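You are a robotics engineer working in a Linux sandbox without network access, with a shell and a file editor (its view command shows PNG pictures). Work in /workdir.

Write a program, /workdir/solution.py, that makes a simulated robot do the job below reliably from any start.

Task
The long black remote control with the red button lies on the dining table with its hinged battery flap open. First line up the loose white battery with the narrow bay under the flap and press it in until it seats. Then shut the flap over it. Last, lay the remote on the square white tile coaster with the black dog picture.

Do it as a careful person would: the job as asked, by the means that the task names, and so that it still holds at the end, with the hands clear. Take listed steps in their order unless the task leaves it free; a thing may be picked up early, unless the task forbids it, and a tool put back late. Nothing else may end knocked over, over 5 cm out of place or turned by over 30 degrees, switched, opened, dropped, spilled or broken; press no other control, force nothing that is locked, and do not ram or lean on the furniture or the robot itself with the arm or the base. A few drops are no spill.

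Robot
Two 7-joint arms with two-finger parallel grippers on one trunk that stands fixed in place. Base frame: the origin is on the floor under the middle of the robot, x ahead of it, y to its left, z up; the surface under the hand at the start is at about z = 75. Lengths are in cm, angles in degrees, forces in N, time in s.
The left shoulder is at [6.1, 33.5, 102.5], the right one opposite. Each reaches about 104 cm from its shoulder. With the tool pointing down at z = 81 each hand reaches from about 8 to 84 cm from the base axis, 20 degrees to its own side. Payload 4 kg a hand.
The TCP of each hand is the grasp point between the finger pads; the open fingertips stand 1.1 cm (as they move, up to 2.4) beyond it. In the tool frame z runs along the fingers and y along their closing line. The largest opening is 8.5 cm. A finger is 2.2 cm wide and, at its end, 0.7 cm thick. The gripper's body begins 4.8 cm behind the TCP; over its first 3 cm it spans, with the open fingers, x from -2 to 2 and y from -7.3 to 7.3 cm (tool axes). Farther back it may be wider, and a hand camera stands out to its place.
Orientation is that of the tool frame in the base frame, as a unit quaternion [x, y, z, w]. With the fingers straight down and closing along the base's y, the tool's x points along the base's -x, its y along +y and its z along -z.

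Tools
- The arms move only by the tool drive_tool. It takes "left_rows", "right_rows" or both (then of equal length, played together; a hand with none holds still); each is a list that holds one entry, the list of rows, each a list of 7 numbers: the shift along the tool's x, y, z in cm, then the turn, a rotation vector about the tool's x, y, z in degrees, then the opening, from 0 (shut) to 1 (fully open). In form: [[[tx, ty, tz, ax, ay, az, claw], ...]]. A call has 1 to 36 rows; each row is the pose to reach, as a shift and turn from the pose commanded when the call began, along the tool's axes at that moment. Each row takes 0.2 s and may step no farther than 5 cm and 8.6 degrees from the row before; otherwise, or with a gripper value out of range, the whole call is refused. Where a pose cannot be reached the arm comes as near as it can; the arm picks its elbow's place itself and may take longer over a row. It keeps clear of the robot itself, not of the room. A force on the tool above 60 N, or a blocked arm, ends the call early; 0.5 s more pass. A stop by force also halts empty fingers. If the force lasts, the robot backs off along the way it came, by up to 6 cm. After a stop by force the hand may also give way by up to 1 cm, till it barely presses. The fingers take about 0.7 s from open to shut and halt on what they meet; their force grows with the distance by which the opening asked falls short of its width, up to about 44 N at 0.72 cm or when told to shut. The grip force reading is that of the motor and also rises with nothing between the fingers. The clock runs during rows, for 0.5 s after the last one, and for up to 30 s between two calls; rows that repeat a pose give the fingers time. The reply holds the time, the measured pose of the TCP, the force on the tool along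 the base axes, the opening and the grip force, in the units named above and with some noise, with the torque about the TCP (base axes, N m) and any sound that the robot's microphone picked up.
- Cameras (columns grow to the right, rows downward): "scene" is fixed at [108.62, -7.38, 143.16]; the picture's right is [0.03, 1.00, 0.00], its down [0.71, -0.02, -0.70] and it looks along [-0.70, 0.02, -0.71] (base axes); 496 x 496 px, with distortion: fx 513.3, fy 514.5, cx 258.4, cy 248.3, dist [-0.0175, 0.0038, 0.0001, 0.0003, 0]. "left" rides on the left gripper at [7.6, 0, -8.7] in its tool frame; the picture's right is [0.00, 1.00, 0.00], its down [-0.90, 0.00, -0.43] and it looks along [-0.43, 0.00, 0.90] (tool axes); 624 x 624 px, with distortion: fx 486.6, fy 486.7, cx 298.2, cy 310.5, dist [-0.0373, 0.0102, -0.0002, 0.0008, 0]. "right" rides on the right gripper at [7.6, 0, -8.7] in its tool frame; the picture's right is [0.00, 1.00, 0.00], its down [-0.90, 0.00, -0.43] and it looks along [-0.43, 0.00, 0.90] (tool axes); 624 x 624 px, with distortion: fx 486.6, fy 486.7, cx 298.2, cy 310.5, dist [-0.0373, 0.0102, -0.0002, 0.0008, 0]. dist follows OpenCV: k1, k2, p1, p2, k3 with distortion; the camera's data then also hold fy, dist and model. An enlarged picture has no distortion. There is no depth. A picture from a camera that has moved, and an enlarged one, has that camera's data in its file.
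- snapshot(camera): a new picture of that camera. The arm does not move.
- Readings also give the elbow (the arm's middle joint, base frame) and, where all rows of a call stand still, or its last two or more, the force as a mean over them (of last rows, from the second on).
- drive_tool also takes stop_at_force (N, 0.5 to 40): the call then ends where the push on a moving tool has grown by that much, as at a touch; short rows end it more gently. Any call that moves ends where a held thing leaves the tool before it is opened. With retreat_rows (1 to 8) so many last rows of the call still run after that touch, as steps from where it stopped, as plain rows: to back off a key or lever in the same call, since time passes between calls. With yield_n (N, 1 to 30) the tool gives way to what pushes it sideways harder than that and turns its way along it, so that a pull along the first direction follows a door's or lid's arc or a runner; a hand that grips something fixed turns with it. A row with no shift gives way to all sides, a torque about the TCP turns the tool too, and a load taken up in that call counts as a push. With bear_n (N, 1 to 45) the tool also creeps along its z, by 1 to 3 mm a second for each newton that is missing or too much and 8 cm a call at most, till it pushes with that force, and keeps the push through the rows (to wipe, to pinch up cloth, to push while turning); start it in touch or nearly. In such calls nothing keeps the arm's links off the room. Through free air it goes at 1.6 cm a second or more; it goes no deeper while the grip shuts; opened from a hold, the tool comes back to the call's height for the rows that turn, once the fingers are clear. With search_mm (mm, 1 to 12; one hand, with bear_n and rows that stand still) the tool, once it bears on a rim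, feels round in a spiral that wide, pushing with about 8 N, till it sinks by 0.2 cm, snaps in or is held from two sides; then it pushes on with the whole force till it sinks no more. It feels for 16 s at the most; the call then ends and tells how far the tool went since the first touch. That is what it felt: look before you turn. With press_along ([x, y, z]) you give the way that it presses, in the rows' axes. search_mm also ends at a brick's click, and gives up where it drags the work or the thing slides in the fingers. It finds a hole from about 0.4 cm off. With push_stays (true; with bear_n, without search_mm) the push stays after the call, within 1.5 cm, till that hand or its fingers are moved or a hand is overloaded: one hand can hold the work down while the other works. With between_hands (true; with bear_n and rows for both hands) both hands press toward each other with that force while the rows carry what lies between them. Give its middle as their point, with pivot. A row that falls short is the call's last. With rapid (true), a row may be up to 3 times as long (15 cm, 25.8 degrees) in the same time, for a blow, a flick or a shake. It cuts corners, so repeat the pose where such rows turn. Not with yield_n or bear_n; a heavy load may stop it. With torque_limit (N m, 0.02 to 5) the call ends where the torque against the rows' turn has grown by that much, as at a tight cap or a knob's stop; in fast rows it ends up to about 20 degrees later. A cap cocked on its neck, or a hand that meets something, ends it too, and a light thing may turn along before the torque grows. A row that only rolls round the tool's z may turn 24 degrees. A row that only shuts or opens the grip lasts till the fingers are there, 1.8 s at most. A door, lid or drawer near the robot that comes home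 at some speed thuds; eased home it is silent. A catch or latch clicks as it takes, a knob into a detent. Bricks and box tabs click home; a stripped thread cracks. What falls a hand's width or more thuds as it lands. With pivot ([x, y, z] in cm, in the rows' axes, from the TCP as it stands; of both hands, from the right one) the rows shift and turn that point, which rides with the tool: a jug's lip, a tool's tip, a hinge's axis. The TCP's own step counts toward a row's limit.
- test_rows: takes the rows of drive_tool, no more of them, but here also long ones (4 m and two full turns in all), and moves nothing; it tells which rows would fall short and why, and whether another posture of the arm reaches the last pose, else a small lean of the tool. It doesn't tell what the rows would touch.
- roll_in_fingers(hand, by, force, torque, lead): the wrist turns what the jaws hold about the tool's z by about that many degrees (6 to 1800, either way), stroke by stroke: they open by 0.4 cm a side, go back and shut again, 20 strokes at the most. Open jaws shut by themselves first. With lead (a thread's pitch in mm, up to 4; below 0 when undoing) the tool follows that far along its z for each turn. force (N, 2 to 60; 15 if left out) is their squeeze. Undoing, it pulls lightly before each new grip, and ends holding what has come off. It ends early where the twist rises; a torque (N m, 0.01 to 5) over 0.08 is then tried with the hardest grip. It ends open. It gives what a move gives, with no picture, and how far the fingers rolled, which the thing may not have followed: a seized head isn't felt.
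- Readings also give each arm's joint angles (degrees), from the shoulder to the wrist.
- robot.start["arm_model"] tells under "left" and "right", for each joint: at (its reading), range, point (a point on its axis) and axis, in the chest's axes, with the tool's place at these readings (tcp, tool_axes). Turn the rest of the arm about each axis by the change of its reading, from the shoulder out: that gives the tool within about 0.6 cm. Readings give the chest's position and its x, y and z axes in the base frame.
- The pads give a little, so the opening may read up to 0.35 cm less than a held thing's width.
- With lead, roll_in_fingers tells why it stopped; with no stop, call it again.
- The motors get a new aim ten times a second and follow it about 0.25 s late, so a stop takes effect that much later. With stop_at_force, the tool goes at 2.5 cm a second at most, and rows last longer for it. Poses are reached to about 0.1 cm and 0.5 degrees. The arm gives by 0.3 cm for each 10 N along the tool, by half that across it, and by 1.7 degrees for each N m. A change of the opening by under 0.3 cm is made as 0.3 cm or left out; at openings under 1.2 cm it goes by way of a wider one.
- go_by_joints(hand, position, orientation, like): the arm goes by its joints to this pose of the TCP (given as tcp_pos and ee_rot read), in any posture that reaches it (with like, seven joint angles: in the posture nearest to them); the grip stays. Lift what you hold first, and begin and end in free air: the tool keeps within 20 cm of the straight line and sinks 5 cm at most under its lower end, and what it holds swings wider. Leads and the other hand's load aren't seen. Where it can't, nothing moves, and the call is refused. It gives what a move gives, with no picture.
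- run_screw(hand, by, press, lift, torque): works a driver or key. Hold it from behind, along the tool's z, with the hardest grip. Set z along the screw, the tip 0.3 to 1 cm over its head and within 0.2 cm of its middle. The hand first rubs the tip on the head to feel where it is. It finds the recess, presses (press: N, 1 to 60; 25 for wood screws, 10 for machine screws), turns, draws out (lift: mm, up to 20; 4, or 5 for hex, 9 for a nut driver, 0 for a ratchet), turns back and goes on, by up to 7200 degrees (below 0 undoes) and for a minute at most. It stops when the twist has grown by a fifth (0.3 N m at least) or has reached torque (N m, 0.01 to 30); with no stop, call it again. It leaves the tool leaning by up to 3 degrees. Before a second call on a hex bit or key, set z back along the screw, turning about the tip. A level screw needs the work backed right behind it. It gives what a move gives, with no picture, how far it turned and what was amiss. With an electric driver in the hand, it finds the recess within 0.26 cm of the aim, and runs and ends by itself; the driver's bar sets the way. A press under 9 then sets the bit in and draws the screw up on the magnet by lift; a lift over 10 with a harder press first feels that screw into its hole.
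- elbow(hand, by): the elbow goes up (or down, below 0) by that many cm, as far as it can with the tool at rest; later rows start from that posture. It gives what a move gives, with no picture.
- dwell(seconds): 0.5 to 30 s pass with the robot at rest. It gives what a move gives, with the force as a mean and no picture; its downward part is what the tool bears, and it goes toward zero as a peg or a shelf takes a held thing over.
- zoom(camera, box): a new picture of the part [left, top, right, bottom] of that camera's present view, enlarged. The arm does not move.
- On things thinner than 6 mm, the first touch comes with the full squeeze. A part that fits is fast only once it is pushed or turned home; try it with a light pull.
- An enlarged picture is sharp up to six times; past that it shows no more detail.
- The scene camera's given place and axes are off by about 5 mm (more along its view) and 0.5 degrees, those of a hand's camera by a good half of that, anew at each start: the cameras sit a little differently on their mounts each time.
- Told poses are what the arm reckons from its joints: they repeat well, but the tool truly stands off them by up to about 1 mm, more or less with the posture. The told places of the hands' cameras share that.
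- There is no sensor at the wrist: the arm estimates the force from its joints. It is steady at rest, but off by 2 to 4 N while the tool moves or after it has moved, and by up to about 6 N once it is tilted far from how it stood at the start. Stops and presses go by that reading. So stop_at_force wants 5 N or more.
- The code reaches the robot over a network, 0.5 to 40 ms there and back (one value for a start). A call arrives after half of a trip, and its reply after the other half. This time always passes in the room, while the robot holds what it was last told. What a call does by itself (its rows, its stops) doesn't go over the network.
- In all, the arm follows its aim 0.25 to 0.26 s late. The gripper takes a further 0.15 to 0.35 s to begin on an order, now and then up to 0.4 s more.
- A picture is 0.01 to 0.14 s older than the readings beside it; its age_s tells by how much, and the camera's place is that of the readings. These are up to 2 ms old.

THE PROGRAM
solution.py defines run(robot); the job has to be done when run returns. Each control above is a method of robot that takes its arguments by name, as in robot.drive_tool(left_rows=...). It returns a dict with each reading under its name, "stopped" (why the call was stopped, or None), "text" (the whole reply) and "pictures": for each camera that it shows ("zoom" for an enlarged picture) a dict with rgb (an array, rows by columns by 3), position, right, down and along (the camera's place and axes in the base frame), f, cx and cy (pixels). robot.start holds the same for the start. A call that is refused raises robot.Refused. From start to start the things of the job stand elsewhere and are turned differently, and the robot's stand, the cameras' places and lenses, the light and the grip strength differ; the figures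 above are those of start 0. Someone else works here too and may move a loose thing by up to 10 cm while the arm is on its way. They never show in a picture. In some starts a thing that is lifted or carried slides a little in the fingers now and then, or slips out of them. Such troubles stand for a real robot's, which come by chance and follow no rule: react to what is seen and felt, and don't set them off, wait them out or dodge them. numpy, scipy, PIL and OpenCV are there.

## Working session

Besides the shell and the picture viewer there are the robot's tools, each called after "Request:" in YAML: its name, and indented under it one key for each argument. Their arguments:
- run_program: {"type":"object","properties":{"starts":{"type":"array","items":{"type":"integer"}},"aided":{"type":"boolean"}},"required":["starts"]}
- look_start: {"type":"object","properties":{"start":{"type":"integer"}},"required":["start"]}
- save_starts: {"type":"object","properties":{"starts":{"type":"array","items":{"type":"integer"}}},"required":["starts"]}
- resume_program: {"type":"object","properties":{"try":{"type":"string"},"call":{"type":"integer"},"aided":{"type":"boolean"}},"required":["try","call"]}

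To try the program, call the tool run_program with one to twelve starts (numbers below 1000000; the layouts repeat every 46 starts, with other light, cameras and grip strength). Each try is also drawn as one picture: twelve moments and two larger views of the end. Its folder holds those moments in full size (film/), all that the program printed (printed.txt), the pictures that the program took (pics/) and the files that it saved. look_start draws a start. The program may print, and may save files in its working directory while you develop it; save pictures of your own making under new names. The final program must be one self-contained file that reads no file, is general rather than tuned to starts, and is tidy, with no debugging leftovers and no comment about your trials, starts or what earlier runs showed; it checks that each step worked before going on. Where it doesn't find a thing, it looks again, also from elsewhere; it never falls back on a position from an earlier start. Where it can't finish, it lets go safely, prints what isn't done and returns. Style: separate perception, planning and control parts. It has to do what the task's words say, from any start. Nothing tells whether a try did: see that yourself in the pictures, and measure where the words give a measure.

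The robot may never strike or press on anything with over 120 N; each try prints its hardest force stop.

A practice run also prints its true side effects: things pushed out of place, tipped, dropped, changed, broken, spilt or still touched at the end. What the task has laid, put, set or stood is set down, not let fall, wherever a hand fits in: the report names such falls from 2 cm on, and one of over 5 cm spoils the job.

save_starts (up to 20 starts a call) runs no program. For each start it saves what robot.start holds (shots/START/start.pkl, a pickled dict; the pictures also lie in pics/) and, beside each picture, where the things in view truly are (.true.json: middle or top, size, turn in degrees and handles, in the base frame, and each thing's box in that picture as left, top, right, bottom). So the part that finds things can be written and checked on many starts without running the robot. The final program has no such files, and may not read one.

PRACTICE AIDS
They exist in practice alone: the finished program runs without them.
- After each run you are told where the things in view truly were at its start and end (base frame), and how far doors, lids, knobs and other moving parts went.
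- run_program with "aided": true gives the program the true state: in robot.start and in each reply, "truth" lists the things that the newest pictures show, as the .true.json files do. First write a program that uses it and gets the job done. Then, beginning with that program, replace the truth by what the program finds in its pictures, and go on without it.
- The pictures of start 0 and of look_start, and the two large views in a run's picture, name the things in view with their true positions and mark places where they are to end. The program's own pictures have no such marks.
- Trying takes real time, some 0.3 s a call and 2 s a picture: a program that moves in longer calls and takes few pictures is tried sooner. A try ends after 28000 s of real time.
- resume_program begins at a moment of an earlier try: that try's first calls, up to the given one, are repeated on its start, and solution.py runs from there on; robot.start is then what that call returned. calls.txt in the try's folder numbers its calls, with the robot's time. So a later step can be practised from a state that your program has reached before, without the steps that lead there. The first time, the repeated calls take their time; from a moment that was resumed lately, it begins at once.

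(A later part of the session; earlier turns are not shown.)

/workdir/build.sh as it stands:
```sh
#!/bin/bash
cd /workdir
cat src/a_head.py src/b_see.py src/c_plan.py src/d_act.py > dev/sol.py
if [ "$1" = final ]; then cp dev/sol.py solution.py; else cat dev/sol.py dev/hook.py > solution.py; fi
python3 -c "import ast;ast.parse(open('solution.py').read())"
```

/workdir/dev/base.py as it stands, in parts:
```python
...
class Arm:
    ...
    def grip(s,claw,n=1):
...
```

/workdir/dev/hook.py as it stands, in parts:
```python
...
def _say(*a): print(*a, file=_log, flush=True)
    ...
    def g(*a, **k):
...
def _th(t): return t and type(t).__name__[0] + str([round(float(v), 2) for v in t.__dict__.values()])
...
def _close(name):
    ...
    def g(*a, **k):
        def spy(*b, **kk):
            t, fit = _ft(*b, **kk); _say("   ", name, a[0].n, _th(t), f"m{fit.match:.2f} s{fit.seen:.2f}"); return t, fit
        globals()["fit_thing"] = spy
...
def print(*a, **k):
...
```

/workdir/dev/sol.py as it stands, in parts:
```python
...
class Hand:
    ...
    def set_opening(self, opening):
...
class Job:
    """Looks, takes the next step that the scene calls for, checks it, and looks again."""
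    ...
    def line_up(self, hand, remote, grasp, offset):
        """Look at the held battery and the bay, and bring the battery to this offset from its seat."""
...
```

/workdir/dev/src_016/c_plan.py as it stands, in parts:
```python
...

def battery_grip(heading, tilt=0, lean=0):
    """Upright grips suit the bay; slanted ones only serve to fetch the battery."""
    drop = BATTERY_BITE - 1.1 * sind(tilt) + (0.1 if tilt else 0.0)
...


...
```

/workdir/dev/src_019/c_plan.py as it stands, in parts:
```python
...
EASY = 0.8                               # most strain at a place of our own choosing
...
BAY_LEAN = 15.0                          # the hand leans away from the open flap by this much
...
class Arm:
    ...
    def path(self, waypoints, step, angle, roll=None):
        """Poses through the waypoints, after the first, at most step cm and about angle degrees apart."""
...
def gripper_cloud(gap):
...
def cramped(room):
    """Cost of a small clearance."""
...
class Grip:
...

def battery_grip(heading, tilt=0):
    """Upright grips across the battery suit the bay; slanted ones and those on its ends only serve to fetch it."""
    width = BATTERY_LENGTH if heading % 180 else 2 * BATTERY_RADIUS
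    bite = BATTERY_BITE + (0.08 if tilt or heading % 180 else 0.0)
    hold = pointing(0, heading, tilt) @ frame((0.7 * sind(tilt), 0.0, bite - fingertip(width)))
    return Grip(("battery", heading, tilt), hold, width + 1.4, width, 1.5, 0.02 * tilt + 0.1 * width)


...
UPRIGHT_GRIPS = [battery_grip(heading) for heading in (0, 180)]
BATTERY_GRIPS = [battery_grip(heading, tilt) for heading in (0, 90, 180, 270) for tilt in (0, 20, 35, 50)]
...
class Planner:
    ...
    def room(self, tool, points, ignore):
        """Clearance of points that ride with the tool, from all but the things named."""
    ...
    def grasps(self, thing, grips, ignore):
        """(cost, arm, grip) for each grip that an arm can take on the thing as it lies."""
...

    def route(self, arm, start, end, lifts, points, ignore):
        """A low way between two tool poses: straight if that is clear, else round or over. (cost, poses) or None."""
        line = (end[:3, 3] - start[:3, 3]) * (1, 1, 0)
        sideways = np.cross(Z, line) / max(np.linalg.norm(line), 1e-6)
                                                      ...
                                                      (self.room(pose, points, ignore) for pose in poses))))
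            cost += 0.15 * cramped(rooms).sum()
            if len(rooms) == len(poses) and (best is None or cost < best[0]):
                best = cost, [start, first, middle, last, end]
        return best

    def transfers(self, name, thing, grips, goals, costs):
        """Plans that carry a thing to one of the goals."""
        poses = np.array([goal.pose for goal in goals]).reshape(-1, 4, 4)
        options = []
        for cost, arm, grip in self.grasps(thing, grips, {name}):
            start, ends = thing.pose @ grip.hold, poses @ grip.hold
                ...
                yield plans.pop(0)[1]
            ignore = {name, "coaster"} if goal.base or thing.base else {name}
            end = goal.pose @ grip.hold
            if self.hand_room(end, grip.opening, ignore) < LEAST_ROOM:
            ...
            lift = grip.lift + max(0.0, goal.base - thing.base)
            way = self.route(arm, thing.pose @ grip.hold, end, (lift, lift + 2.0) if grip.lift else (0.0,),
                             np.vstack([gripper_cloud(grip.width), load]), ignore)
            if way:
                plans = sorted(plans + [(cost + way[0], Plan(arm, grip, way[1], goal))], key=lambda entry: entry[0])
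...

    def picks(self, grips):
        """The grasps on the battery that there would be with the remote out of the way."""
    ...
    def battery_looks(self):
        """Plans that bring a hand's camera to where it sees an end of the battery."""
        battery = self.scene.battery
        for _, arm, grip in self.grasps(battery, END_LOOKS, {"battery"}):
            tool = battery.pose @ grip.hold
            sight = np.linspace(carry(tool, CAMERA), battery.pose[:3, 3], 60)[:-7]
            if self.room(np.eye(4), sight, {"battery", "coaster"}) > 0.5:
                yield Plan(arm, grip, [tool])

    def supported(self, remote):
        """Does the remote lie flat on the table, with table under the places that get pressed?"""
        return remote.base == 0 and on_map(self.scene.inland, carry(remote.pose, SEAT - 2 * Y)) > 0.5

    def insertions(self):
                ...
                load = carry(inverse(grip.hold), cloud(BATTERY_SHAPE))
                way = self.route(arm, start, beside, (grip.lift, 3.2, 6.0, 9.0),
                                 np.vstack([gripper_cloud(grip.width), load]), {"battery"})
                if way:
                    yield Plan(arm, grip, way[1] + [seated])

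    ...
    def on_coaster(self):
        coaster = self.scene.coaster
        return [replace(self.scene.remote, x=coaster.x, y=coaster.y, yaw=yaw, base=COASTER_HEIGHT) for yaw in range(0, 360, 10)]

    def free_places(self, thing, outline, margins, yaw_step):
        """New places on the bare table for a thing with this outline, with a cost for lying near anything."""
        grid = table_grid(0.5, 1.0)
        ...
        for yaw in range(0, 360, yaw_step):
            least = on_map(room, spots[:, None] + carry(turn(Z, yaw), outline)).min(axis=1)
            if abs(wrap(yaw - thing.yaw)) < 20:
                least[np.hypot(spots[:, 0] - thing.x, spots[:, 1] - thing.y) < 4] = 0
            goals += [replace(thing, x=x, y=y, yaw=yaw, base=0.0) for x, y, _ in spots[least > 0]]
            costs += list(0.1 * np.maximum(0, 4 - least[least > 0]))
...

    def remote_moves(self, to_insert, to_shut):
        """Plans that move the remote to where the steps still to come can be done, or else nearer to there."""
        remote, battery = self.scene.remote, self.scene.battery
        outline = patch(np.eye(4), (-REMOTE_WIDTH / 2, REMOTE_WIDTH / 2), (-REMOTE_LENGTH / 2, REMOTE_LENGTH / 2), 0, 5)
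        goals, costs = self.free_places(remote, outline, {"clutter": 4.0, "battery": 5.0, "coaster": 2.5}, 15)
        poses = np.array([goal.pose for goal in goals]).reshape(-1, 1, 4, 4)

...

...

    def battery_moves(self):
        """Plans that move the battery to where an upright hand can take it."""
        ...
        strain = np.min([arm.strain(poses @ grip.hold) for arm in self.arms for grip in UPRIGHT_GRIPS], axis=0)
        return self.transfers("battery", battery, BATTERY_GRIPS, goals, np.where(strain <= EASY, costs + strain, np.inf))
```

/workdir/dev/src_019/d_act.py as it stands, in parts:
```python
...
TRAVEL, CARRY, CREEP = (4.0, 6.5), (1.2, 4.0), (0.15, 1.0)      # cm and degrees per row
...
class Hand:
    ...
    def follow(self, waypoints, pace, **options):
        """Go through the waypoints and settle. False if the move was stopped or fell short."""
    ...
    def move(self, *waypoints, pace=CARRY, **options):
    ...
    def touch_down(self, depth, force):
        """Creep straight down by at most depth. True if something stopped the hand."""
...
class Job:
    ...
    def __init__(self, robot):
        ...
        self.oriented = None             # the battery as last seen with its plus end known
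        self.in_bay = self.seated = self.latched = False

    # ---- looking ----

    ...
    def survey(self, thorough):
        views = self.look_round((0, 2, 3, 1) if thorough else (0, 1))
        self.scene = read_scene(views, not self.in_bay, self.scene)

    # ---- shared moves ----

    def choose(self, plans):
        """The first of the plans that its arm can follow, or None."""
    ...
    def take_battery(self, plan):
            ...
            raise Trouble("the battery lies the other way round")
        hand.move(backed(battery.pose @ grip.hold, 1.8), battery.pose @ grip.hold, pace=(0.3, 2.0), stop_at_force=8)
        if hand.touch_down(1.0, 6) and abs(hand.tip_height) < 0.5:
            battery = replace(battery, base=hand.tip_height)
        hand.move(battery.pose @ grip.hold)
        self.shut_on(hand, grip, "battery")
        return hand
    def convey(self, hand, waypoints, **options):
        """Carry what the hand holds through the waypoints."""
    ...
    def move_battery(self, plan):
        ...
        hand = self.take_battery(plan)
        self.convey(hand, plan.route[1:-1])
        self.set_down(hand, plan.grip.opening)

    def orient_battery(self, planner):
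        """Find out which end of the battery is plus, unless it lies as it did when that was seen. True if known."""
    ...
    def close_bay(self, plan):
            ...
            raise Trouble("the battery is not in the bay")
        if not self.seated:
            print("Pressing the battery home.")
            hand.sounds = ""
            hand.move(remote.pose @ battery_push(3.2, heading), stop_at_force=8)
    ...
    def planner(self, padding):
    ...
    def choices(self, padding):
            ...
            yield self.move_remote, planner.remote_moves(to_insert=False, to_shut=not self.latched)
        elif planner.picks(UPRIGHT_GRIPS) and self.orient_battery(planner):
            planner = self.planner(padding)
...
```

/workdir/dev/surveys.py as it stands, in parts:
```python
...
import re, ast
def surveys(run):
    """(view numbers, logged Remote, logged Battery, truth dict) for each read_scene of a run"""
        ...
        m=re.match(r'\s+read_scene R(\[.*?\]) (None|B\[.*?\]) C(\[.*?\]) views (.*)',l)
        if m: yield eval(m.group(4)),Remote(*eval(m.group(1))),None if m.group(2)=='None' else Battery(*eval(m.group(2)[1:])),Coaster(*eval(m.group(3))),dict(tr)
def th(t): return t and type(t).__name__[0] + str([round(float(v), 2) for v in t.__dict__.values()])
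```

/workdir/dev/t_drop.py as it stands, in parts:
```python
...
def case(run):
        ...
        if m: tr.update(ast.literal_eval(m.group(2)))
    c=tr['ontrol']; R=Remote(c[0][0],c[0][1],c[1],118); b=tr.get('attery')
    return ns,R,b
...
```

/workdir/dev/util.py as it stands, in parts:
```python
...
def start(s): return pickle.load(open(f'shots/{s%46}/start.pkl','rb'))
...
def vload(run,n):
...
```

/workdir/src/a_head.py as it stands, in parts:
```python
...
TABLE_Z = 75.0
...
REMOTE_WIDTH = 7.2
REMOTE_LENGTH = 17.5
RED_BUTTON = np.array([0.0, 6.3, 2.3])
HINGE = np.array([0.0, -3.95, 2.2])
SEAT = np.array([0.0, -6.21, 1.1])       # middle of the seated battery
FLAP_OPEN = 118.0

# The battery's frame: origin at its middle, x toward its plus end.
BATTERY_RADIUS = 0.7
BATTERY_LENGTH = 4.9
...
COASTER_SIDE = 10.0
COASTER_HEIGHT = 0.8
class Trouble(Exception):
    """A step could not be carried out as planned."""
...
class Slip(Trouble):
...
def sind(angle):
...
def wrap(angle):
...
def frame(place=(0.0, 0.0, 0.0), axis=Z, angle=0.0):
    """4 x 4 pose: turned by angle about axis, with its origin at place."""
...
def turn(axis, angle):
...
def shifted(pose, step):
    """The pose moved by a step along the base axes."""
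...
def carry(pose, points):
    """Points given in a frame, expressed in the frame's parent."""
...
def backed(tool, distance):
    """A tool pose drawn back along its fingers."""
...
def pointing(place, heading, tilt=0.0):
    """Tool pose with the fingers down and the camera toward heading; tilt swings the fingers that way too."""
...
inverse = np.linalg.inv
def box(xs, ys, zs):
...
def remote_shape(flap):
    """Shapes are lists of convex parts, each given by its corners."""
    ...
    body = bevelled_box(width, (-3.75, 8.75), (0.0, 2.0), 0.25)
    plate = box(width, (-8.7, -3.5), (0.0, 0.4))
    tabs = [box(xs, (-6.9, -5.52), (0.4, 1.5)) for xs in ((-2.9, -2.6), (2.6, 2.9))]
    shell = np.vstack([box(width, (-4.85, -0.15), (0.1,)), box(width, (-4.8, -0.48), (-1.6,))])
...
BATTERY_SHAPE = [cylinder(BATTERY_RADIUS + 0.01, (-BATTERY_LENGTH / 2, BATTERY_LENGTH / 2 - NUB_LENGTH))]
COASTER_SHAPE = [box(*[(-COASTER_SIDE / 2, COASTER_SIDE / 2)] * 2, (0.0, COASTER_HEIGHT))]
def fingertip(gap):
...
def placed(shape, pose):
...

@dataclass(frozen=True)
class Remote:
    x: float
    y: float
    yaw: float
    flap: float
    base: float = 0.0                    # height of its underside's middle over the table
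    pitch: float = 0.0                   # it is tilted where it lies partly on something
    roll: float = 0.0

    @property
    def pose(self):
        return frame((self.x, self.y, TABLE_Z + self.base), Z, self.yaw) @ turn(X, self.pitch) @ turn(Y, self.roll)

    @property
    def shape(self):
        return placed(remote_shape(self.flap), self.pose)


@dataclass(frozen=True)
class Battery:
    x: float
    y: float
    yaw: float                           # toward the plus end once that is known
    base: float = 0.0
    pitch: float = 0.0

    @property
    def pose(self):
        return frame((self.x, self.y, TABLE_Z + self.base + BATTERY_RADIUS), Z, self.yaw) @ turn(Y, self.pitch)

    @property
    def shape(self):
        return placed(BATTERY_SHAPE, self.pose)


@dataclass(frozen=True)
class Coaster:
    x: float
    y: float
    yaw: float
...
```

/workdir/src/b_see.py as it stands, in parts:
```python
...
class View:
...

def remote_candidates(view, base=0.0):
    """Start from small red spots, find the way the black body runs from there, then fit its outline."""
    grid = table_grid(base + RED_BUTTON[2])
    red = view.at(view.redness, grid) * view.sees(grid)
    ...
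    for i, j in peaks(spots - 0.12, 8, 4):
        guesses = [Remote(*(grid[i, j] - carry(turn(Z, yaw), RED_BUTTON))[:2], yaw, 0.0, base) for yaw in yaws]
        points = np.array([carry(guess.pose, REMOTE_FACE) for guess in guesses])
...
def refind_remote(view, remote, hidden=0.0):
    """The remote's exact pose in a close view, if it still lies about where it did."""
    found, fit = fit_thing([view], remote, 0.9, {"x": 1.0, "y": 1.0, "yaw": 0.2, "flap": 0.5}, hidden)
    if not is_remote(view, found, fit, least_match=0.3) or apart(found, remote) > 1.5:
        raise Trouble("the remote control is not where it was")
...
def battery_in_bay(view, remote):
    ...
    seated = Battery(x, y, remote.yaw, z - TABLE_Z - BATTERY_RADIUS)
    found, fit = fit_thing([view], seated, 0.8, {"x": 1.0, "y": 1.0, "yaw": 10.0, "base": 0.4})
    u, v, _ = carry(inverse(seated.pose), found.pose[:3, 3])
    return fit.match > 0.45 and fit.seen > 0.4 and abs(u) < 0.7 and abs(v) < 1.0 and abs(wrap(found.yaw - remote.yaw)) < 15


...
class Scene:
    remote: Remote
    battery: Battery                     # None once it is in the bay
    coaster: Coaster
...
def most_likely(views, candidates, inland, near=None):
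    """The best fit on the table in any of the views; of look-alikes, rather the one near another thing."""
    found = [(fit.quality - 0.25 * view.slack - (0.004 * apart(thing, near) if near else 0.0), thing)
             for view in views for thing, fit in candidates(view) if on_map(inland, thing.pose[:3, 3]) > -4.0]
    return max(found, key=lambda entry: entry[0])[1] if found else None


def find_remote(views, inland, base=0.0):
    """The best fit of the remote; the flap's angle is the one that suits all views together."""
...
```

```bash
cd /workdir && python3 - <<'E'
import sys; sys.path.insert(0,'/workdir/dev'); from sub import sub
s=open('src/a_head.py').read()
a=s.index('@dataclass(frozen=True)\nclass Remote:')
s=s[:a]+'''@dataclass(frozen=True)
class Thing:
    """How a thing lies. Only where it rests on another one is it raised over the table or tilted."""
    x: float
    y: float
    yaw: float
    base: float = 0.0                    # height of its underside's middle over the table
    tilt_x: float = 0.0
    tilt_y: float = 0.0
    origin_height = 0.0

    @property
    def pose(self):
        place = (self.x, self.y, TABLE_Z + self.base + self.origin_height)
        return frame(place, Z, self.yaw) @ turn(Y, self.tilt_y) @ turn(X, self.tilt_x)

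    @property
    def shape(self):
        return placed(self.parts, self.pose)

    def laid(self, x, y, yaw, base=0.0):
        return replace(self, x=x, y=y, yaw=yaw, base=base, tilt_x=0.0, tilt_y=0.0)

    def footprint(self, count=5):
        """A grid of points on its underside, in its own frame."""
        spread = [np.linspace(-side / 2, side / 2, count) for side in self.size]
        return box(*spread, (-self.origin_height,))

    def is_under(self, points, margin=0.0):
        """Which of the points are over its footprint?"""
        return np.all(np.abs(carry(inverse(self.pose), points)[..., :2]) < np.array(self.size) / 2 + margin, axis=-1)


@dataclass(frozen=True)
class Remote(Thing):
    flap: float = FLAP_OPEN
    size = (REMOTE_WIDTH, REMOTE_LENGTH)

    @property
    def parts(self):
        return remote_shape(self.flap)


class Battery(Thing):
    """Its yaw points to the plus end once that is known."""
    size, parts, origin_height = (BATTERY_LENGTH, 2 * BATTERY_RADIUS), BATTERY_SHAPE, BATTERY_RADIUS


class Coaster(Thing):
    size, parts = (COASTER_SIDE, COASTER_SIDE), COASTER_SHAPE


def apart(a, b):
    return float(np.hypot(a.x - b.x, a.y - b.y))


def lies_in_bay(battery, remote):
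    """Does the battery lie level and lengthwise between the contacts?"""
    across, along, _ = carry(inverse(remote.pose), battery.pose[:3, 3]) - SEAT
    return (abs(across) < 0.5 and abs(along) < 0.65 and abs(battery.tilt_y) < 8
            and abs(sind(battery.yaw - remote.yaw)) < sind(10))


'''
open('src/a_head.py','w').write(s)

s=open('src/b_see.py').read()
a=s.index('def find_remote(')
s=s[:a]+'''def showing(views, thing):
    """The hands' views in which most of a thing is in the picture."""
    points = carry(thing.pose, thing.footprint())
    return [view for view in views if view.tool is not None and view.sees(points).mean() > 0.5]


def fit_jointly(views, guesses, reach, doubt):
    """The best of some guesses, each refined in all the views together."""
    views = showing(views, guesses[0])
    if len(views) < 2:
        return guesses[0]
    return max((fit_thing(views, guess, reach, doubt) for guess in guesses), key=lambda entry: entry[1].match)[0]


def with_support(views, remote, coaster):
    """The remote as it rests: on the table, flat on the coaster, or propped up by the coaster or the battery."""
    if coaster.is_under(remote.pose[:3, 3], margin=-1.5):
        return replace(remote, base=COASTER_HEIGHT)
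    guesses = [replace(remote, base=0.3, flap=flap) for flap in (FLAP_OPEN, 0.0)]
    doubt = {"x": 2.0, "y": 2.0, "yaw": 10.0, "flap": 5.0, "base": 0.7, "tilt_x": 4.0, "tilt_y": 8.0}
    propped = fit_jointly(views, guesses, 1.5, doubt)
    underside = carry(propped.pose, propped.footprint(15))
    heights, on_coaster = underside[:, 2] - TABLE_Z, coaster.is_under(underside, margin=-0.4)
    if not on_coaster.any() and (heights.max() < 1.0 or propped.base < 0.35):
        return remote
    return replace(propped, base=propped.base + max(0.0, np.max(COASTER_HEIGHT * on_coaster - heights) - 0.2))


def with_flap(views, remote):
    """The remote's best fit, with the flap's angle that suits all views together."""
    trials = [[(view, *fit_remote(view, replace(remote, flap=flap), 0.6 + view.slack)) for view in views]
              for flap in FLAP_GUESSES]
    fits = max(trials, key=lambda trial: sum(fit.match * fit.seen for _, _, fit in trial))
    return max(fits, key=lambda entry: entry[2].quality - 0.25 * entry[0].slack)[1]


def find_battery(views, inland, remote, coaster):
    """The loose battery, on the table or on the remote; None if it is not in sight."""
    battery, view = most_likely(views, lambda view: battery_candidates(view, view.cover(coaster.shape, view.slack)),
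                                inland, near=remote)
    if battery is None or not remote.is_under(battery.pose[:3, 3], margin=3.0):
        return battery
    ray = view.origin - battery.pose[:3, 3]
    guesses = [battery.laid(*(battery.pose[:3, 3] + ray * base / ray[2])[:2], battery.yaw, base)
               for base in (0.0, 0.5, 1.1, 2.0)]
    raised = fit_jointly(views, guesses, 0.8, {"x": 2.0, "y": 2.0, "yaw": 15.0, "base": 1.0, "tilt_y": 5.0})
    if remote.base == 0 and remote.is_under(raised.pose[:3, 3], margin=0.3):
        return replace(raised, base=max(raised.base, PLATE_HEIGHT))
    return battery


def read_scene(views, battery_loose, earlier=None):
    """The scene that these views show together. Raises Trouble where a thing is missing."""
    inland = table_inland(views)
    remote, _ = most_likely(views, remote_candidates, inland)
    if remote is None:
        raise Trouble("the remote control is not in sight")
    expected = earlier and earlier.coaster
    coaster, _ = most_likely(views, lambda view: coaster_candidates(view, view.cover(remote.shape, view.slack), expected),
                             inland)
    if coaster is None:
        raise Trouble("the coaster is not in sight")
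    remote = with_flap(views, with_support(views, remote, coaster))
    battery = find_battery(views, inland, remote, coaster) if battery_loose else None
    if battery_loose and battery is None and remote.base == 0:
        raise Trouble("the battery is not in sight")
    things = [thing for thing in (remote, battery, coaster) if thing]
    return Scene(remote, battery, coaster, find_clutter(views, inland, things), inland)


'''
open('src/b_see.py','w').write(s)
sub('a_head.py',
('FLAP_OPEN = 118.0\n','PLATE_HEIGHT = 0.4                       # the floor of the bay\nFLAP_OPEN = 118.0\n'),
('plate = box(width, (-8.7, -3.5), (0.0, 0.4))','plate = box(width, (-8.7, -3.5), (0.0, PLATE_HEIGHT))'),
('(-6.9, -5.52), (0.4, 1.5))','(-6.9, -5.52), (PLATE_HEIGHT, 1.5))'))
sub('b_see.py',
('''    """The best fit on the table in any of the views; of look-alikes, rather the one near another thing."""
    found = [(fit.quality - 0.25 * view.slack - (0.004 * apart(thing, near) if near else 0.0), thing)''',
'''    """The best fit on the table and the view it is from; of look-alikes, rather the one near another thing."""
    found = [(fit.quality - 0.25 * view.slack - (0.004 * apart(thing, near) if near else 0.0), thing, view)'''),
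('[0])[1] if found else None','[0])[1:] if found else (None, None)'),
('def remote_candidates(view, base=0.0):','def remote_candidates(view):'),
('table_grid(base + RED_BUTTON[2])','table_grid(RED_BUTTON[2])'),
('[:2], yaw, 0.0, base) for yaw in yaws]','[:2], yaw) for yaw in yaws]'),
('''    found, fit = fit_thing([view], remote, 0.9, {"x": 1.0, "y": 1.0, "yaw": 0.2, "flap": 0.5}, hidden)
''','''    doubt = {"x": 1.0, "y": 1.0, "yaw": 0.2, "flap": 0.5}
    if remote.tilt_x or remote.tilt_y:
        doubt |= {"base": 0.1, "tilt_x": 0.5, "tilt_y": 1.0}
    found, fit = fit_thing([view], remote, 0.9, doubt, hidden)
'''),
('''    u, v, _ = carry(inverse(seated.pose), found.pose[:3, 3])
    return fit.match > 0.45 and fit.seen > 0.4 and abs(u) < 0.7 and abs(v) < 1.0 and abs(wrap(found.yaw - remote.yaw)) < 15
''','''    return fit.match > 0.45 and fit.seen > 0.4 and lies_in_bay(found, remote)
'''),
('{"x": 1.0, "y": 1.0, "yaw": 10.0, "base": 0.4})','{"x": 1.0, "y": 1.0, "yaw": 10.0, "base": 0.4})'),
('    battery: Battery                     # None once it is in the bay','    battery: Battery                     # None once it is in the bay, or while the remote lies on it'),
)
sub('c_plan.py',
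('''def battery_grip(heading, tilt=0):
    """Upright grips across the battery suit the bay; slanted ones and those on its ends only serve to fetch it."""''',
'''def battery_grip(heading, tilt=0, lean=0):
    """Upright grips across the battery suit the bay; the others only serve to fetch it."""'''),
('''    hold = pointing(0, heading, tilt) @ frame((0.7 * sind(tilt), 0.0, bite - fingertip(width)))
    return Grip(("battery", heading, tilt), hold,''','''    hold = turn(X, lean) @ pointing(0, heading, tilt) @ frame((0.7 * sind(tilt), 0.0, bite - fingertip(width)))
    return Grip(("battery", heading, tilt, lean), hold,'''),
('''    def route(self, arm, start, end, lifts, points, ignore):
        """A low way between two tool poses: straight if that is clear, else round or over. (cost, poses) or None."""
''','''    def route(self, arm, grip, load, start, end, lifts, ignore):
        """A low way to carry a load: straight if that is clear, else round or over. (cost, tool poses) or None."""
        points = np.vstack([gripper_cloud(grip.width), load])
'''),
('''            cost += 0.15 * cramped(rooms).sum()
            if len(rooms) == len(poses) and (best is None or cost < best[0]):
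                best = cost, [start, first, middle, last, end]
''','''            cost += 0.15 * cramped(rooms).sum()
            if len(rooms) < len(poses) or best and cost >= best[0]:
                continue
            lowered = (shifted(pose, (start[2, 3] - pose[2, 3]) * Z) for pose in poses)
            cost += min(1.0, 0.2 * sum(self.room(pose, load, ignore) < 1.0 for pose in lowered))
            if best is None or cost < best[0]:
                best = cost, [start, first, middle, last, end]
'''),
('''        for cost, arm, grip in self.grasps(thing, grips, {name}):''','''        for cost, arm, grip in self.grasps(thing, grips, {"remote", "battery", "coaster"} if thing.base else {name}):'''),
('''            ignore = {name, "coaster"} if goal.base or thing.base else {name}
''','''            ignore = {name, "coaster"} if goal.base else {name}
'''),
('''            way = self.route(arm, thing.pose @ grip.hold, end, (lift, lift + 2.0) if grip.lift else (0.0,),
                             np.vstack([gripper_cloud(grip.width), load]), ignore)
''','''            lifts = (lift, lift + 2.0) if grip.lift else (0.0,)
            way = self.route(arm, grip, load, thing.pose @ grip.hold, end, lifts, ignore)
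'''),
('''                way = self.route(arm, start, beside, (grip.lift, 3.2, 6.0, 9.0),
                                 np.vstack([gripper_cloud(grip.width), load]), {"battery"})
''','''                way = self.route(arm, grip, load, start, beside, (grip.lift, 3.2, 6.0, 9.0), {"battery"})
'''),
('''[replace(self.scene.remote, x=coaster.x, y=coaster.y, yaw=yaw, base=COASTER_HEIGHT) for yaw in range(0, 360, 10)]''',
'''[self.scene.remote.laid(coaster.x, coaster.y, yaw, COASTER_HEIGHT) for yaw in range(0, 360, 10)]'''),
('''    def free_places(self, thing, outline, margins, yaw_step):
        """New places on the bare table for a thing with this outline, with a cost for lying near anything."""''',
'''    def free_places(self, thing, margins, yaw_step):
        """New places on the bare table for a thing, with a cost for lying near anything."""'''),
('carry(turn(Z, yaw), outline))','carry(turn(Z, yaw), thing.footprint()))'),
('[replace(thing, x=x, y=y, yaw=yaw, base=0.0) for x, y, _ in','[thing.laid(x, y, yaw) for x, y, _ in'),
('''        outline = patch(np.eye(4), (-REMOTE_WIDTH / 2, REMOTE_WIDTH / 2), (-REMOTE_LENGTH / 2, REMOTE_LENGTH / 2), 0, 5)
        goals, costs = self.free_places(remote, outline, {''','''        goals, costs = self.free_places(remote, {'''),
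('''        battery = self.scene.battery
        outline = patch(np.eye(4), (-2.5, 2.5), (-0.7, 0.7), 0, 2)
        goals, costs = self.free_places(battery, outline, {''','''        battery, remote, grips = self.scene.battery, self.scene.remote, BATTERY_GRIPS
        goals, costs = self.free_places(battery, {'''),
('''        return self.transfers("battery", battery, BATTERY_GRIPS, goals, np.where(strain <= EASY, costs + strain, np.inf))''',
'''        if battery.base:                 # it lies on the remote: lean away from the flap, and come upright on the way
            lean = BAY_LEAN * np.sign(carry(inverse(battery.pose) @ remote.pose, HINGE)[1])
            grips = [battery_grip(heading, tilt, lean) for heading in (0, 180) for tilt in (0, 20, 35)]
            goals = [replace(goal, tilt_x=-lean) for goal in goals]
        return self.transfers("battery", battery, grips, goals, np.where(strain <= EASY, costs + strain, np.inf))'''),
)
sub('d_act.py',
('''        self.in_bay = self.seated = self.latched = False

''','''        self.inserting = False           # the battery was last carried toward the bay, the right way round
        self.in_bay = self.seated = self.latched = False

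'''),
('''        self.scene = read_scene(views, not self.in_bay, self.scene)
''','''        self.scene = read_scene(views, not self.in_bay, self.scene)
        if self.inserting and self.scene.battery and lies_in_bay(self.scene.battery, self.scene.remote):
            self.scene, self.in_bay = replace(self.scene, battery=None), True
        self.inserting = False
'''),
('''        hand.move(backed(battery.pose @ grip.hold, 1.8), battery.pose @ grip.hold, pace=(0.3, 2.0), stop_at_force=8)
        if hand.touch_down(1.0, 6) and abs(hand.tip_height) < 0.5:
            battery = replace(battery, base=hand.tip_height)
        hand.move(battery.pose @ grip.hold)
''','''        tool = battery.pose @ grip.hold
        hand.move(backed(tool, 1.8), backed(tool, 0.4), pace=(0.3, 2.0), stop_at_force=8)
        if battery.base:
            hand.follow([backed(tool, -0.3)], CREEP, stop_at_force=6)
        else:
            hand.move(tool, pace=CREEP, stop_at_force=8)
            felt_table = hand.touch_down(1.0, 6) and abs(hand.tip_height) < 0.5
            hand.move(shifted(tool, felt_table * hand.tip_height * Z))
'''),
('''        self.convey(hand, plan.route[1:-1])
        hand.sounds = ""
''','''        self.inserting = True
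        self.convey(hand, plan.route[1:-1])
        hand.sounds = ""
'''),
('''            if not self.seated:
                raise Trouble("the battery does not seat")''','''            if not self.seated:
                self.in_bay = False
                raise Trouble("the battery does not seat")'''),
('''        elif planner.picks(UPRIGHT_GRIPS) and self.orient_battery(planner):''','''        elif self.scene.remote.base:
            yield self.move_remote, planner.remote_moves(to_insert=False, to_shut=True)
        elif self.scene.battery.base:
            yield self.move_battery, planner.battery_moves()
        elif planner.picks(UPRIGHT_GRIPS) and self.orient_battery(planner):'''),
)
E
sed -i 's/return Remote(\*r\[.centre.\]\[:2\],r\[.yaw.\],118\.)/return Remote(*r["centre"][:2],r["yaw"])/' dev/util.py
sed -i 's/R=Remote(c\[0\]\[0\],c\[0\]\[1\],c\[1\],118)/R=Remote(c[0][0],c[0][1],c[1])/' dev/t_drop.py
python3 - <<'E'
s=open('/workdir/dev/surveys.py').read()
s=s.replace("Remote(*eval(m.group(1))),None","RR(eval(m.group(1))),None").replace("def surveys","def RR(v): return Remote(*v) if len(v)==7 else Remote(*v[:3],base=v[4],flap=v[3])\ndef surveys")
open('/workdir/dev/surveys.py','w').write(s)
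s=open('/workdir/dev/hook.py').read()
s=s.replace('_say("   ", name, a[0].n, _th(t)','_say("   ", name, a[0].n, _th(t)')
open('/workdir/dev/hook.py','w').write(s)
E
./build.sh; grep -n "lies_over\|Remote(" src/*.py
cat > dev/t_rs.py <<'E'
from surveys import *
for run in sys.argv[1:]:
    prev=None
    for k,(ns,R,B,C,tr) in enumerate(surveys(run)):
        if k>5: break
        vs=[vload(run,n) for n in ns]
        for sel in ([vs] if len(vs)<6 else [[vs[i] for i in (0,3,4,7,8)],vs]):
            t=time.time()
            try: sc=read_scene(sel,B is not None,prev)
            except Trouble as e: print(run,k,len(sel),e); continue
            prev=sc; r=sc.remote; c=tr.get('ontrol')
            e=c and np.r_[carry(inverse(r.pose),c[0])-(0,0,1),wrap(r.yaw-c[1])].round(2)
            bad=c is None or np.abs(e[:3]).max()>0.45 or abs(e[3])>2.5 or abs(r.flap-tr.get('y flap',r.flap))>12 or r.tilt_x or (sc.battery and sc.battery.base)
            print(run[5:],k,len(sel),*((th(r),th(sc.battery),c,tr.get('y flap'),tr.get('attery'),e) if bad else ('ok',e)),f'{time.time()-t:.0f}s',flush=True)
E
python3 dev/t_rs.py 019_start27 019_start22 019_start25
```

```text
src/a_head.py:216:class Remote(Thing):
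src/b_see.py:344:        guesses = [Remote(*(grid[i, j] - carry(turn(Z, yaw), RED_BUTTON))[:2], yaw) for yaw in yaws]
tart27 0 5 ok [-0.13  0.04  0.    0.32] 8s
tart27 1 5 R[73.19, 9.95, 49.98, 0.92, 2.9, -10.92, 121.26] None ([73.4, 9.6, 76.7], 50.0, 12) 118.7 ([73.1, 16.5, 75.7], -180.0, 123) [ 0.02 -0.34 -0.19 -0.02] 7s
tart27 1 9 R[73.44, 9.88, 49.66, 0.89, 0.97, -15.2, 118.76] B[72.86, 16.64, -0.54, 0.0, 0.0, 0.0] ([73.4, 9.6, 76.7], 50.0, 12) 118.7 ([73.1, 16.5, 75.7], -180.0, 123) [-0.02 -0.14 -0.15 -0.34] 12s
tart27 2 5 R[73.23, 9.96, 49.89, 0.93, 3.03, -10.8, 121.86] None ([73.4, 9.6, 76.7], 50.0, 12) 118.7 ([73.1, 16.5, 75.7], -180.0, 123) [-0.02 -0.32 -0.19 -0.11] 7s
tart27 2 9 R[73.61, 9.78, 50.39, 0.88, 0.92, -15.14, 118.93] B[72.87, 16.64, -0.52, 0.0, 0.0, 0.0] ([73.4, 9.6, 76.7], 50.0, 12) 118.7 ([73.1, 16.5, 75.7], -180.0, 123) [-0.04  0.06 -0.14  0.39] 13s
tart27 3 5 R[73.23, 9.98, 49.96, 0.92, 2.97, -10.85, 121.56] B[73.15, 16.16, -0.77, 0.0, 0.0, 0.0] ([73.4, 9.6, 76.7], 50.0, 12) 118.7 ([73.1, 16.5, 75.7], -180.0, 123) [-0.03 -0.34 -0.18 -0.04] 7s
tart27 3 9 R[73.26, 9.99, 50.21, 0.83, 1.19, -12.03, 119.39] B[72.85, 16.63, -0.48, 0.0, 0.0, 0.0] ([73.4, 9.6, 76.7], 50.0, 12) 118.7 ([73.1, 16.5, 75.7], -180.0, 123) [-0.02 -0.34 -0.1   0.21] 12s
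tart27 4 5 R[73.26, 9.94, 50.04, 0.88, 2.67, -10.91, 121.12] None ([73.4, 9.6, 76.7], 50.0, 12) 118.7 ([73.1, 16.5, 75.7], -180.0, 123) [-0.01 -0.29 -0.15  0.04] 8s
tart27 4 9 R[73.27, 9.95, 50.1, 0.82, 1.87, -11.89, 119.62] B[72.85, 16.64, -0.61, 0.0, 0.0, 0.0] ([73.4, 9.6, 76.7], 50.0, 12) 118.7 ([73.1, 16.5, 75.7], -180.0, 123) [-0.   -0.3  -0.09  0.1 ] 14s
tart27 5 5 R[73.25, 9.97, 50.03, 0.89, 2.83, -10.68, 121.45] None ([73.4, 9.6, 76.7], 50.0, 12) 118.7 ([73.1, 16.5, 75.7], -180.0, 123) [-0.04 -0.31 -0.15  0.03] 8s
tart27 5 9 R[73.59, 9.77, 50.39, 0.92, 0.94, -15.83, 118.82] B[73.0, 16.7, -0.92, 0.0, 0.0, 0.0] ([73.4, 9.6, 76.7], 50.0, 12) 118.7 ([73.1, 16.5, 75.7], -180.0, 123) [-0.03  0.06 -0.18  0.39] 12s
tart22 0 5 ok [ 0.17 -0.03  0.   -0.16] 7s
tart22 1 5 ok [0.2  0.13 0.   0.24] 7s
tart22 2 5 ok [0.2  0.14 0.   0.27] 4s
tart22 3 5 ok [0.23 0.16 0.   0.21] 5s
019_start22 4 5 the coaster is not in sight
tart22 4 9 ok [ 0.03  0.2   0.   -0.64] 6s
tart25 0 5 ok [ 0.16 -0.05  0.    0.21] 7s
tart25 1 5 ok [ 0.01  0.18  0.   -0.28] 7s
tart25 2 5 ok [0.19 0.02 0.   0.14] 5s
tart25 3 5 ok [0.15 0.04 0.   0.08] 4s
tart25 4 5 R[60.26, -42.92, 200.15, 0.8, 0.0, 0.0, 5.5] None ([60.5, -43.4, 76.8], -160.0, 0) -0.0 ([58.3, -37.4, 76.9], -159.0, 15) [-0.06  0.53  0.    0.15] 3s
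tart25 4 9 R[60.26, -42.92, 200.15, 0.8, 0.0, 0.0, 5.5] None ([60.5, -43.4, 76.8], -160.0, 0) -0.0 ([58.3, -37.4, 76.9], -159.0, 15) [-0.06  0.53  0.    0.15] 5s
```

```bash
cd /workdir && sed -i 's/print(run\[5:\],k/print(run,k/' dev/t_rs.py && (python3 dev/t_rs.py $(ls runs | grep -E "^01[79]_" | grep -v "019_start2[257]") > dev/rs.txt 2>&1 &) ; timeout 570 python3 dev/t_plan.py 2>&1 | cut -c1-230
```

```text
 0 R(64,-4,32)  | MOVE right (body, 3.0, -90, 0) -> (61,-5,180) strain 0.25 lift 2.5 | INS left (battery, 180, 0, 0) ->  strain 0.15 lift 1.5 | LAY right (body, 1.0, -90, 0) -> (58,-30,170) strain 0.10 lift 3.3 1s
 1 R(83,6,62)  | MOVE left (body, 1.0, -90, 30) -> (57,17,180) strain 0.76 lift 2.5 | INS left (battery, 180, 0, 0) ->  strain 0.00 lift 1.5 | LAY left (body, 1.0, 90, 0) -> (59,0,180) strain 0.16 lift 3.3 2s
 2 R(86,8,-72)  | MOVE left (body, -2.3, 90, 42) -> (65,13,225) strain 0.21 lift 2.5 | INS left (battery, 180, 0, 0) ->  strain 0.00 lift 1.5 | LAY left (body, 3.0, 90, 0) -> (58,3,230) strain 0.23 lift 3.3 1s
 3 R(92,-2,-150)  | MOVE right (flap, -1, 45) -> (67,-9,195) strain 0.64 lift 0.0 | INS left (battery, 180, 0, 0) ->  strain 0.62 lift 1.5 | LAY right (body, 1.0, 90, 0) -> (60,-34,200) strain 0.37 lift 3.3 2s
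 4 R(77,-9,-35)  | MOVE right (body, -2.3, 90, 42) -> (63,-3,225) strain 0.55 lift 2.5 | INS left (battery, 180, 0, 0) ->  strain 0.17 lift 1.5 | LAY right (body, 1.0, 90, 0) -> (60,-18,230) strain 0.21 lift 3.3 2s
 5 R(86,-4,141)  | MOVE right (flap, -1, 35) -> (67,-19,210) strain 0.54 lift 0.0 | INS left (battery, 180, 0, 0) ->  strain 0.38 lift 1.5 | LAY right (body, 1.0, 90, 0) -> (59,-4,220) strain 0.11 lift 3.3 3s
 6 R(66,8,-91)  | INS left (battery, 180, 0, 0) ->  strain 0.70 lift 1.5 | LAY right (body, 1.0, 90, 15) -> (67,-9,270) strain 0.45 lift 3.3 1s
 7 R(72,-1,27)  | MOVE left (body, 1.0, -90, 15) -> (61,1,150) strain 0.41 lift 2.5 | INS left (battery, 180, 0, 0) ->  strain 0.30 lift 1.5 | LAY right (body, 1.0, -90, 0) -> (57,-29,150) strain 0.15 lift 3.3 1s
 8 R(94,-8,-103)  | MOVE left (body, -2.3, 90, 54) -> (59,3,195) strain 0.72 lift 2.5 | INS left (battery, 180, 0, 0) ->  strain 0.16 lift 1.5 | LAY right (body, 1.0, -90, 0) -> (64,-18,180) strain 0.19 lift 3.3 1s
 9 R(59,-4,146)  | INS left (battery, 180, 0, 0) ->  strain 0.39 lift 1.5 | LAY right (body, 1.0, -90, 0) -> (56,-37,150) strain 0.09 lift 3.3 0s
10 R(83,5,-92)  | MOVE left (body, -2.3, 90, 42) -> (63,-5,195) strain 0.05 lift 2.5 | INS left (battery, 180, 0, 0) ->  strain 0.01 lift 1.5 | LAY right (body, 1.0, -90, 0) -> (56,-39,160) strain 0.13 lift 3.3 2s
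11 R(82,1,-84)  | MOVE left (body, -2.3, 90, 42) -> (63,-5,195) strain 0.21 lift 2.5 | INS left (battery, 180, 0, 0) ->  strain 0.01 lift 1.5 | LAY right (body, 1.0, -90, 0) -> (60,-30,170) strain 0.13 lift 3.3 2s
12 R(57,14,40)  | INS left (battery, 180, 0, 0) ->  strain 0.92 lift 1.5 | LAY left (body, 1.0, -90, 0) -> (57,-5,40) strain 0.28 lift 3.3 1s
13 R(92,-1,43)  | MOVE right (flap, 1, 45) -> (63,11,75) strain 0.24 lift 0.0 | MOVE left (body, 3.0, -90, 0) -> (61,5,150) strain 0.29 lift 2.5 | INS left (battery, 180, 0, 0) ->  strain 0.19 lift 1.5 | LAY right (body, 1.0, -90,
14 R(88,0,-84)  | MOVE left (body, -2.3, 90, 54) -> (65,9,240) strain 0.38 lift 2.5 | INS left (battery, 180, 0, 0) ->  strain 0.15 lift 1.5 | LAY left (body, -2.3, 90, 0) -> (57,-1,240) strain 0.21 lift 3.3 1s
15 R(63,-3,-128)  | INS left (battery, 180, 0, 0) ->  strain 0.18 lift 1.5 | LAY right (body, 1.0, 90, 0) -> (60,-23,230) strain 0.26 lift 3.3 1s
16 R(71,-2,167)  | MOVE right (body, 1.0, -90, 15) -> (61,3,165) strain 0.34 lift 2.5 | INS left (battery, 180, 0, 0) ->  strain 0.02 lift 1.5 | LAY right (body, 1.0, -90, 0) -> (57,-35,160) strain 0.25 lift 3.3 2s
17 R(88,-5,-39)  | MOVE right (body, -2.3, 90, 42) -> (65,-23,225) strain 0.50 lift 2.5 | INS left (battery, 180, 0, 0) ->  strain 0.41 lift 1.5 | LAY right (body, 1.0, 90, 0) -> (60,-3,230) strain 0.08 lift 3.3 2s
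18 R(79,1,100)  | MOVE right (body, 1.0, -90, 30) -> (57,9,180) strain 0.09 lift 2.5 | INS left (battery, 180, 0, 0) ->  strain 0.01 lift 1.5 | LAY right (body, 1.0, -90, 0) -> (59,-11,180) strain 0.31 lift 3.3 3s
19 R(70,6,-77)  | MOVE left (body, 6.5, 90, 15) -> (69,27,270) strain 0.67 lift 2.5 | INS left (battery, 180, 0, 0) ->  strain 0.78 lift 1.5 | LAY left (body, 1.0, 90, 30) -> (70,-12,250) strain 0.30 lift 3.3 10s
20 R(82,6,-108)  | MOVE left (body, -2.3, 90, 42) -> (63,5,180) strain 0.22 lift 2.5 | INS left (battery, 180, 0, 0) ->  strain 0.63 lift 1.5 | LAY right (body, 1.0, -90, 15) -> (62,-23,170) strain 0.13 lift 3.3 1s
21 R(63,6,-2)  | MOVE left (body, 3.0, -90, 0) -> (65,9,165) strain 0.43 lift 2.5 | INS left (battery, 180, 0, 0) ->  strain 0.54 lift 1.5 | LAY right (body, 1.0, -90, 15) -> (61,-12,160) strain 0.26 lift 3.3 1s
22 R(67,8,-95)  | INS left (battery, 180, 0, 0) ->  strain 0.62 lift 1.5 | LAY right (body, 1.0, 90, 15) -> (56,-43,260) strain 0.59 lift 3.3 1s
23 R(70,9,-70)  | MOVE left (body, 6.5, 90, 15) -> (63,7,180) strain 0.47 lift 2.5 | INS left (battery, 180, 0, 0) ->  strain 0.63 lift 1.5 | LAY right (body, 1.0, -90, 15) -> (60,-15,180) strain 0.19 lift 3.3 1s
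24 R(81,-4,-107)  | MOVE left (body, -2.3, 90, 42) -> (63,5,180) strain 0.22 lift 2.5 | INS left (battery, 180, 0, 0) ->  strain 0.61 lift 1.5 | LAY right (body, 1.0, -90, 15) -> (61,-34,160) strain 0.14 lift 3.3 1s
25 R(70,-1,-125)  | MOVE left (body, -2.3, 90, 42) -> (67,-9,195) strain 0.00 lift 2.5 | INS left (battery, 180, 0, 0) ->  strain 0.75 lift 1.5 | LAY right (body, 1.0, 90, 0) -> (60,-43,200) strain 0.37 lift 3.3 1s
26 R(90,-2,-8)  | MOVE left (flap, 1, 45) -> (65,7,270) strain 0.33 lift 0.0 | INS left (battery, 180, 0, 0) ->  strain 0.75 lift 1.5 | LAY right (body, 1.0, 90, 15) -> (59,-32,270) strain 0.29 lift 3.3 1s
27 R(77,1,7)  | MOVE left (body, 1.0, -90, 42) -> (65,29,165) strain 0.64 lift 2.5 | INS left (battery, 180, 0, 0) ->  strain 0.92 lift 1.5 | LAY left (body, 1.0, -90, 0) -> (65,-2,160) strain 0.65 lift 3.3 57s
28 R(84,3,-25)  | MOVE right (body, -2.3, 90, 54) -> (67,-17,210) strain 0.45 lift 2.5 | INS left (battery, 180, 0, 0) ->  strain 0.56 lift 1.5 | LAY right (body, 1.0, 90, 0) -> (62,2,210) strain 0.43 lift 3.3 1s
29 R(69,-10,55)  | MOVE right (body, 3.0, -90, 0) -> (65,-9,180) strain 0.23 lift 2.5 | INS left (battery, 180, 0, 0) ->  strain 0.75 lift 1.5 | LAY right (body, 1.0, -90, 0) -> (64,-34,170) strain 0.16 lift 3.3 1s
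30 R(71,2,93)  | MOVE right (body, 1.0, -90, 15) -> (63,5,180) strain 0.26 lift 2.5 | INS left (battery, 180, 0, 0) ->  strain 0.61 lift 1.5 | LAY right (body, 1.0, -90, 15) -> (60,-16,180) strain 0.16 lift 3.3 1s
31 R(76,2,39)  | MOVE left (body, 1.0, -90, 15) -> (63,1,180) strain 0.89 lift 2.5 | INS left (battery, 180, 0, 0) ->  strain 0.76 lift 1.5 | LAY right (body, 1.0, -90, 15) -> (74,-18,160) strain 0.20 lift 3.3 1s
32 R(79,-5,29)  | MOVE left (body, 1.0, -90, 42) -> (65,11,165) strain 0.66 lift 2.5 | INS left (battery, 180, 0, 0) ->  strain 0.50 lift 1.5 | LAY right (body, 1.0, -90, 15) -> (62,-25,160) strain 0.42 lift 3.3 1s
33 R(84,0,-95)  | MOVE left (body, -2.3, 90, 42) -> (61,7,210) strain 0.11 lift 2.5 | INS left (battery, 180, 0, 0) ->  strain 0.03 lift 1.5 | LAY left (body, 1.0, 90, 15) -> (61,-12,210) strain 0.27 lift 3.3 1s
34 R(90,-7,70)  | MOVE right (body, 3.0, -90, 54) -> (61,3,165) strain 0.45 lift 2.5 | INS left (battery, 180, 0, 0) ->  strain 0.00 lift 1.5 | LAY right (body, 1.0, -90, 0) -> (57,-22,170) strain 0.25 lift 3.3 1s
35 R(70,-11,-175)  | MOVE right (body, 1.0, -90, 15) -> (61,-7,180) strain 0.40 lift 2.5 | INS left (battery, 180, 0, 0) ->  strain 0.00 lift 1.5 | LAY right (body, 1.0, -90, 0) -> (56,-31,170) strain 0.12 lift 3.3 1s
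36 R(81,-3,-36)  | MOVE right (body, -2.3, 90, 42) -> (65,-7,225) strain 0.46 lift 2.5 | INS left (battery, 180, 0, 0) ->  strain 0.15 lift 1.5 | LAY right (body, 1.0, 90, 0) -> (58,-22,230) strain 0.24 lift 3.3 1s
37 R(92,-10,52)  | MOVE left (body, 6.5, -90, 42) -> (57,13,180) strain 0.91 lift 2.5 | INS left (battery, 180, 0, 0) ->  strain 0.14 lift 1.5 | LAY right (body, 1.0, -90, 15) -> (63,-12,180) strain 0.24 lift 3.3 47s
38 R(63,13,-65)  | MOVE left (body, 3.0, 90, 0) -> (61,7,180) strain 0.07 lift 2.5 | INS left (battery, 180, 0, 0) ->  strain 0.00 lift 1.5 | LAY right (body, 1.0, -90, 15) -> (59,-17,170) strain 0.10 lift 3.3 1s
39 R(56,2,-154)  | INS left (battery, 180, 0, 0) ->  strain 0.16 lift 1.5 | LAY right (body, 1.0, -90, 0) -> (57,-30,170) strain 0.21 lift 3.3 0s
40 R(86,-7,99)  | MOVE right (body, 1.0, -90, 42) -> (63,5,165) strain 0.00 lift 2.5 | INS left (battery, 180, 0, 0) ->  strain 0.01 lift 1.5 | LAY right (body, 1.0, -90, 15) -> (62,-14,160) strain 0.07 lift 3.3 1s
41 R(87,-0,0)  | MOVE left (flap, 1, 45) -> (65,-17,285) strain 0.08 lift 0.0 | MOVE right (body, 3.0, 90, 0) -> (65,-23,225) strain 0.12 lift 2.5 | INS left (battery, 180, 0, 0) ->  strain 1.01 lift 1.5 | LAY right (body, 1.0, 90
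42 R(80,1,133)  | MOVE right (body, 1.0, -90, 30) -> (63,7,180) strain 0.17 lift 2.5 | INS left (battery, 180, 0, 0) ->  strain 0.65 lift 1.5 | LAY right (body, 1.0, -90, 15) -> (62,-11,180) strain 0.18 lift 3.3 1s
43 R(82,1,-47)  | MOVE right (body, -2.3, 90, 42) -> (65,-7,210) strain 0.50 lift 2.5 | INS left (battery, 180, 0, 0) ->  strain 0.07 lift 1.5 | LAY right (body, 1.0, 90, 0) -> (56,-23,210) strain 0.19 lift 3.3 1s
44 R(76,5,117)  | MOVE right (body, 1.0, -90, 30) -> (61,3,165) strain 0.09 lift 2.5 | INS left (battery, 180, 0, 0) ->  strain 0.03 lift 1.5 | LAY right (body, 1.0, -90, 0) -> (59,-22,160) strain 0.23 lift 3.3 1s
45 R(62,-9,116)  | MOVE right (body, 3.0, -90, 0) -> (61,-7,180) strain 0.00 lift 2.5 | INS left (battery, 180, 0, 0) ->  strain 0.01 lift 1.5 | LAY right (body, 1.0, -90, 0) -> (58,-33,170) strain 0.16 lift 3.3 1s
```

```bash
cd /workdir && cat > dev/scen_all.py <<'E'
_DONE=[False]
def _once(kind):
    if _S[0] and _S[0][0]==kind and not _DONE[0]:
        _DONE[0]=True; print("TEST",_S[0]); return True
_eb=Job.enter_bay
def _drop(self,hand,grasp):
    if not _once('dropbat'): return _eb(self,hand,grasp)
    if _S[0][1]!='beside': self.line_up(hand,self.scene.remote,grasp,_S[0][1])
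    hand.set_opening(1.8); hand.holding=False
    raise Slip("test drop")
Job.enter_bay=_drop
_lr=Job.lay_remote
def _lay(self,plan):
    if _once('offcoaster'):
        d=plan.goal.pose[:3,:3]@np.array([*_S[0][1],0.0])
        plan=replace(plan,route=plan.route[:3]+[shifted(p,d) for p in plan.route[3:]])
    _lr(self,plan)
Job.lay_remote=_lay
_mr=Job.move_remote
def _mv(self,plan):
    if plan.grip.lift and _once('onbattery'):
        u,v=_S[0][1]; b=self.scene.battery; g=replace(plan.goal,x=b.x,y=b.y); p=carry(g.pose,(-u,-v,0)); g=replace(g,x=p[0],y=p[1])
        end=g.pose@plan.grip.hold
        plan=replace(plan,route=plan.route[:2]+[shifted(end,2.5*Z),end])
    _mr(self,plan)
Job.move_remote=_mv
_tn=Job.take_next_step
def _next(self):
    stage='lay' if self.latched else 'shut' if self.in_bay else 'start'
    if _S[0][0]=='moved' and _S[0][1]==stage and _once('moved'):
        name,(dx,dy,da)=_S[0][2:]; t=getattr(self.scene,name)
        self.scene=replace(self.scene,**{name:replace(t,x=t.x+dx,y=t.y+dy,yaw=t.yaw+da)})
    _tn(self)
    if _S[0][0]=='twist' and _once('twist'):
        for h in self.hands.values(): h.twisted=True
Job.take_next_step=_next
E
cat dev/rs.txt | grep -v " ok " | cut -c1-250; wc -l dev/rs.txt; ./build.sh; python3 dev/mkscen.py dev/scen_all.py "6:('dropbat','beside')" "15:('dropbat',(0,-0.3,2.0))" "23:('dropbat',(0,-1.2,2.0))" "22:('dropbat',(0.7,0,1.8))" "9:('offcoaster',(4.5,0))" "39:('offcoaster',(0,-7))" "35:('offcoaster',(-6,3))" "45:('onbattery',(0,5))" "44:('onbattery',(2.5,-2))" "27:('none',)" "31:('twist',)" "36:('moved','lay','coaster',(0,7,20))"; grep -h SCENARIO runs/018*/log.txt
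```

```text
35 dev/rs.txt
SCENARIO (0, 0, 1.5)
SCENARIO (0, -0.3, 2.0)
SCENARIO (0.6, 0, 1.5)
SCENARIO (0, -1.1, 2.4)
SCENARIO (0, -0.6, 2.2)
SCENARIO beside
```

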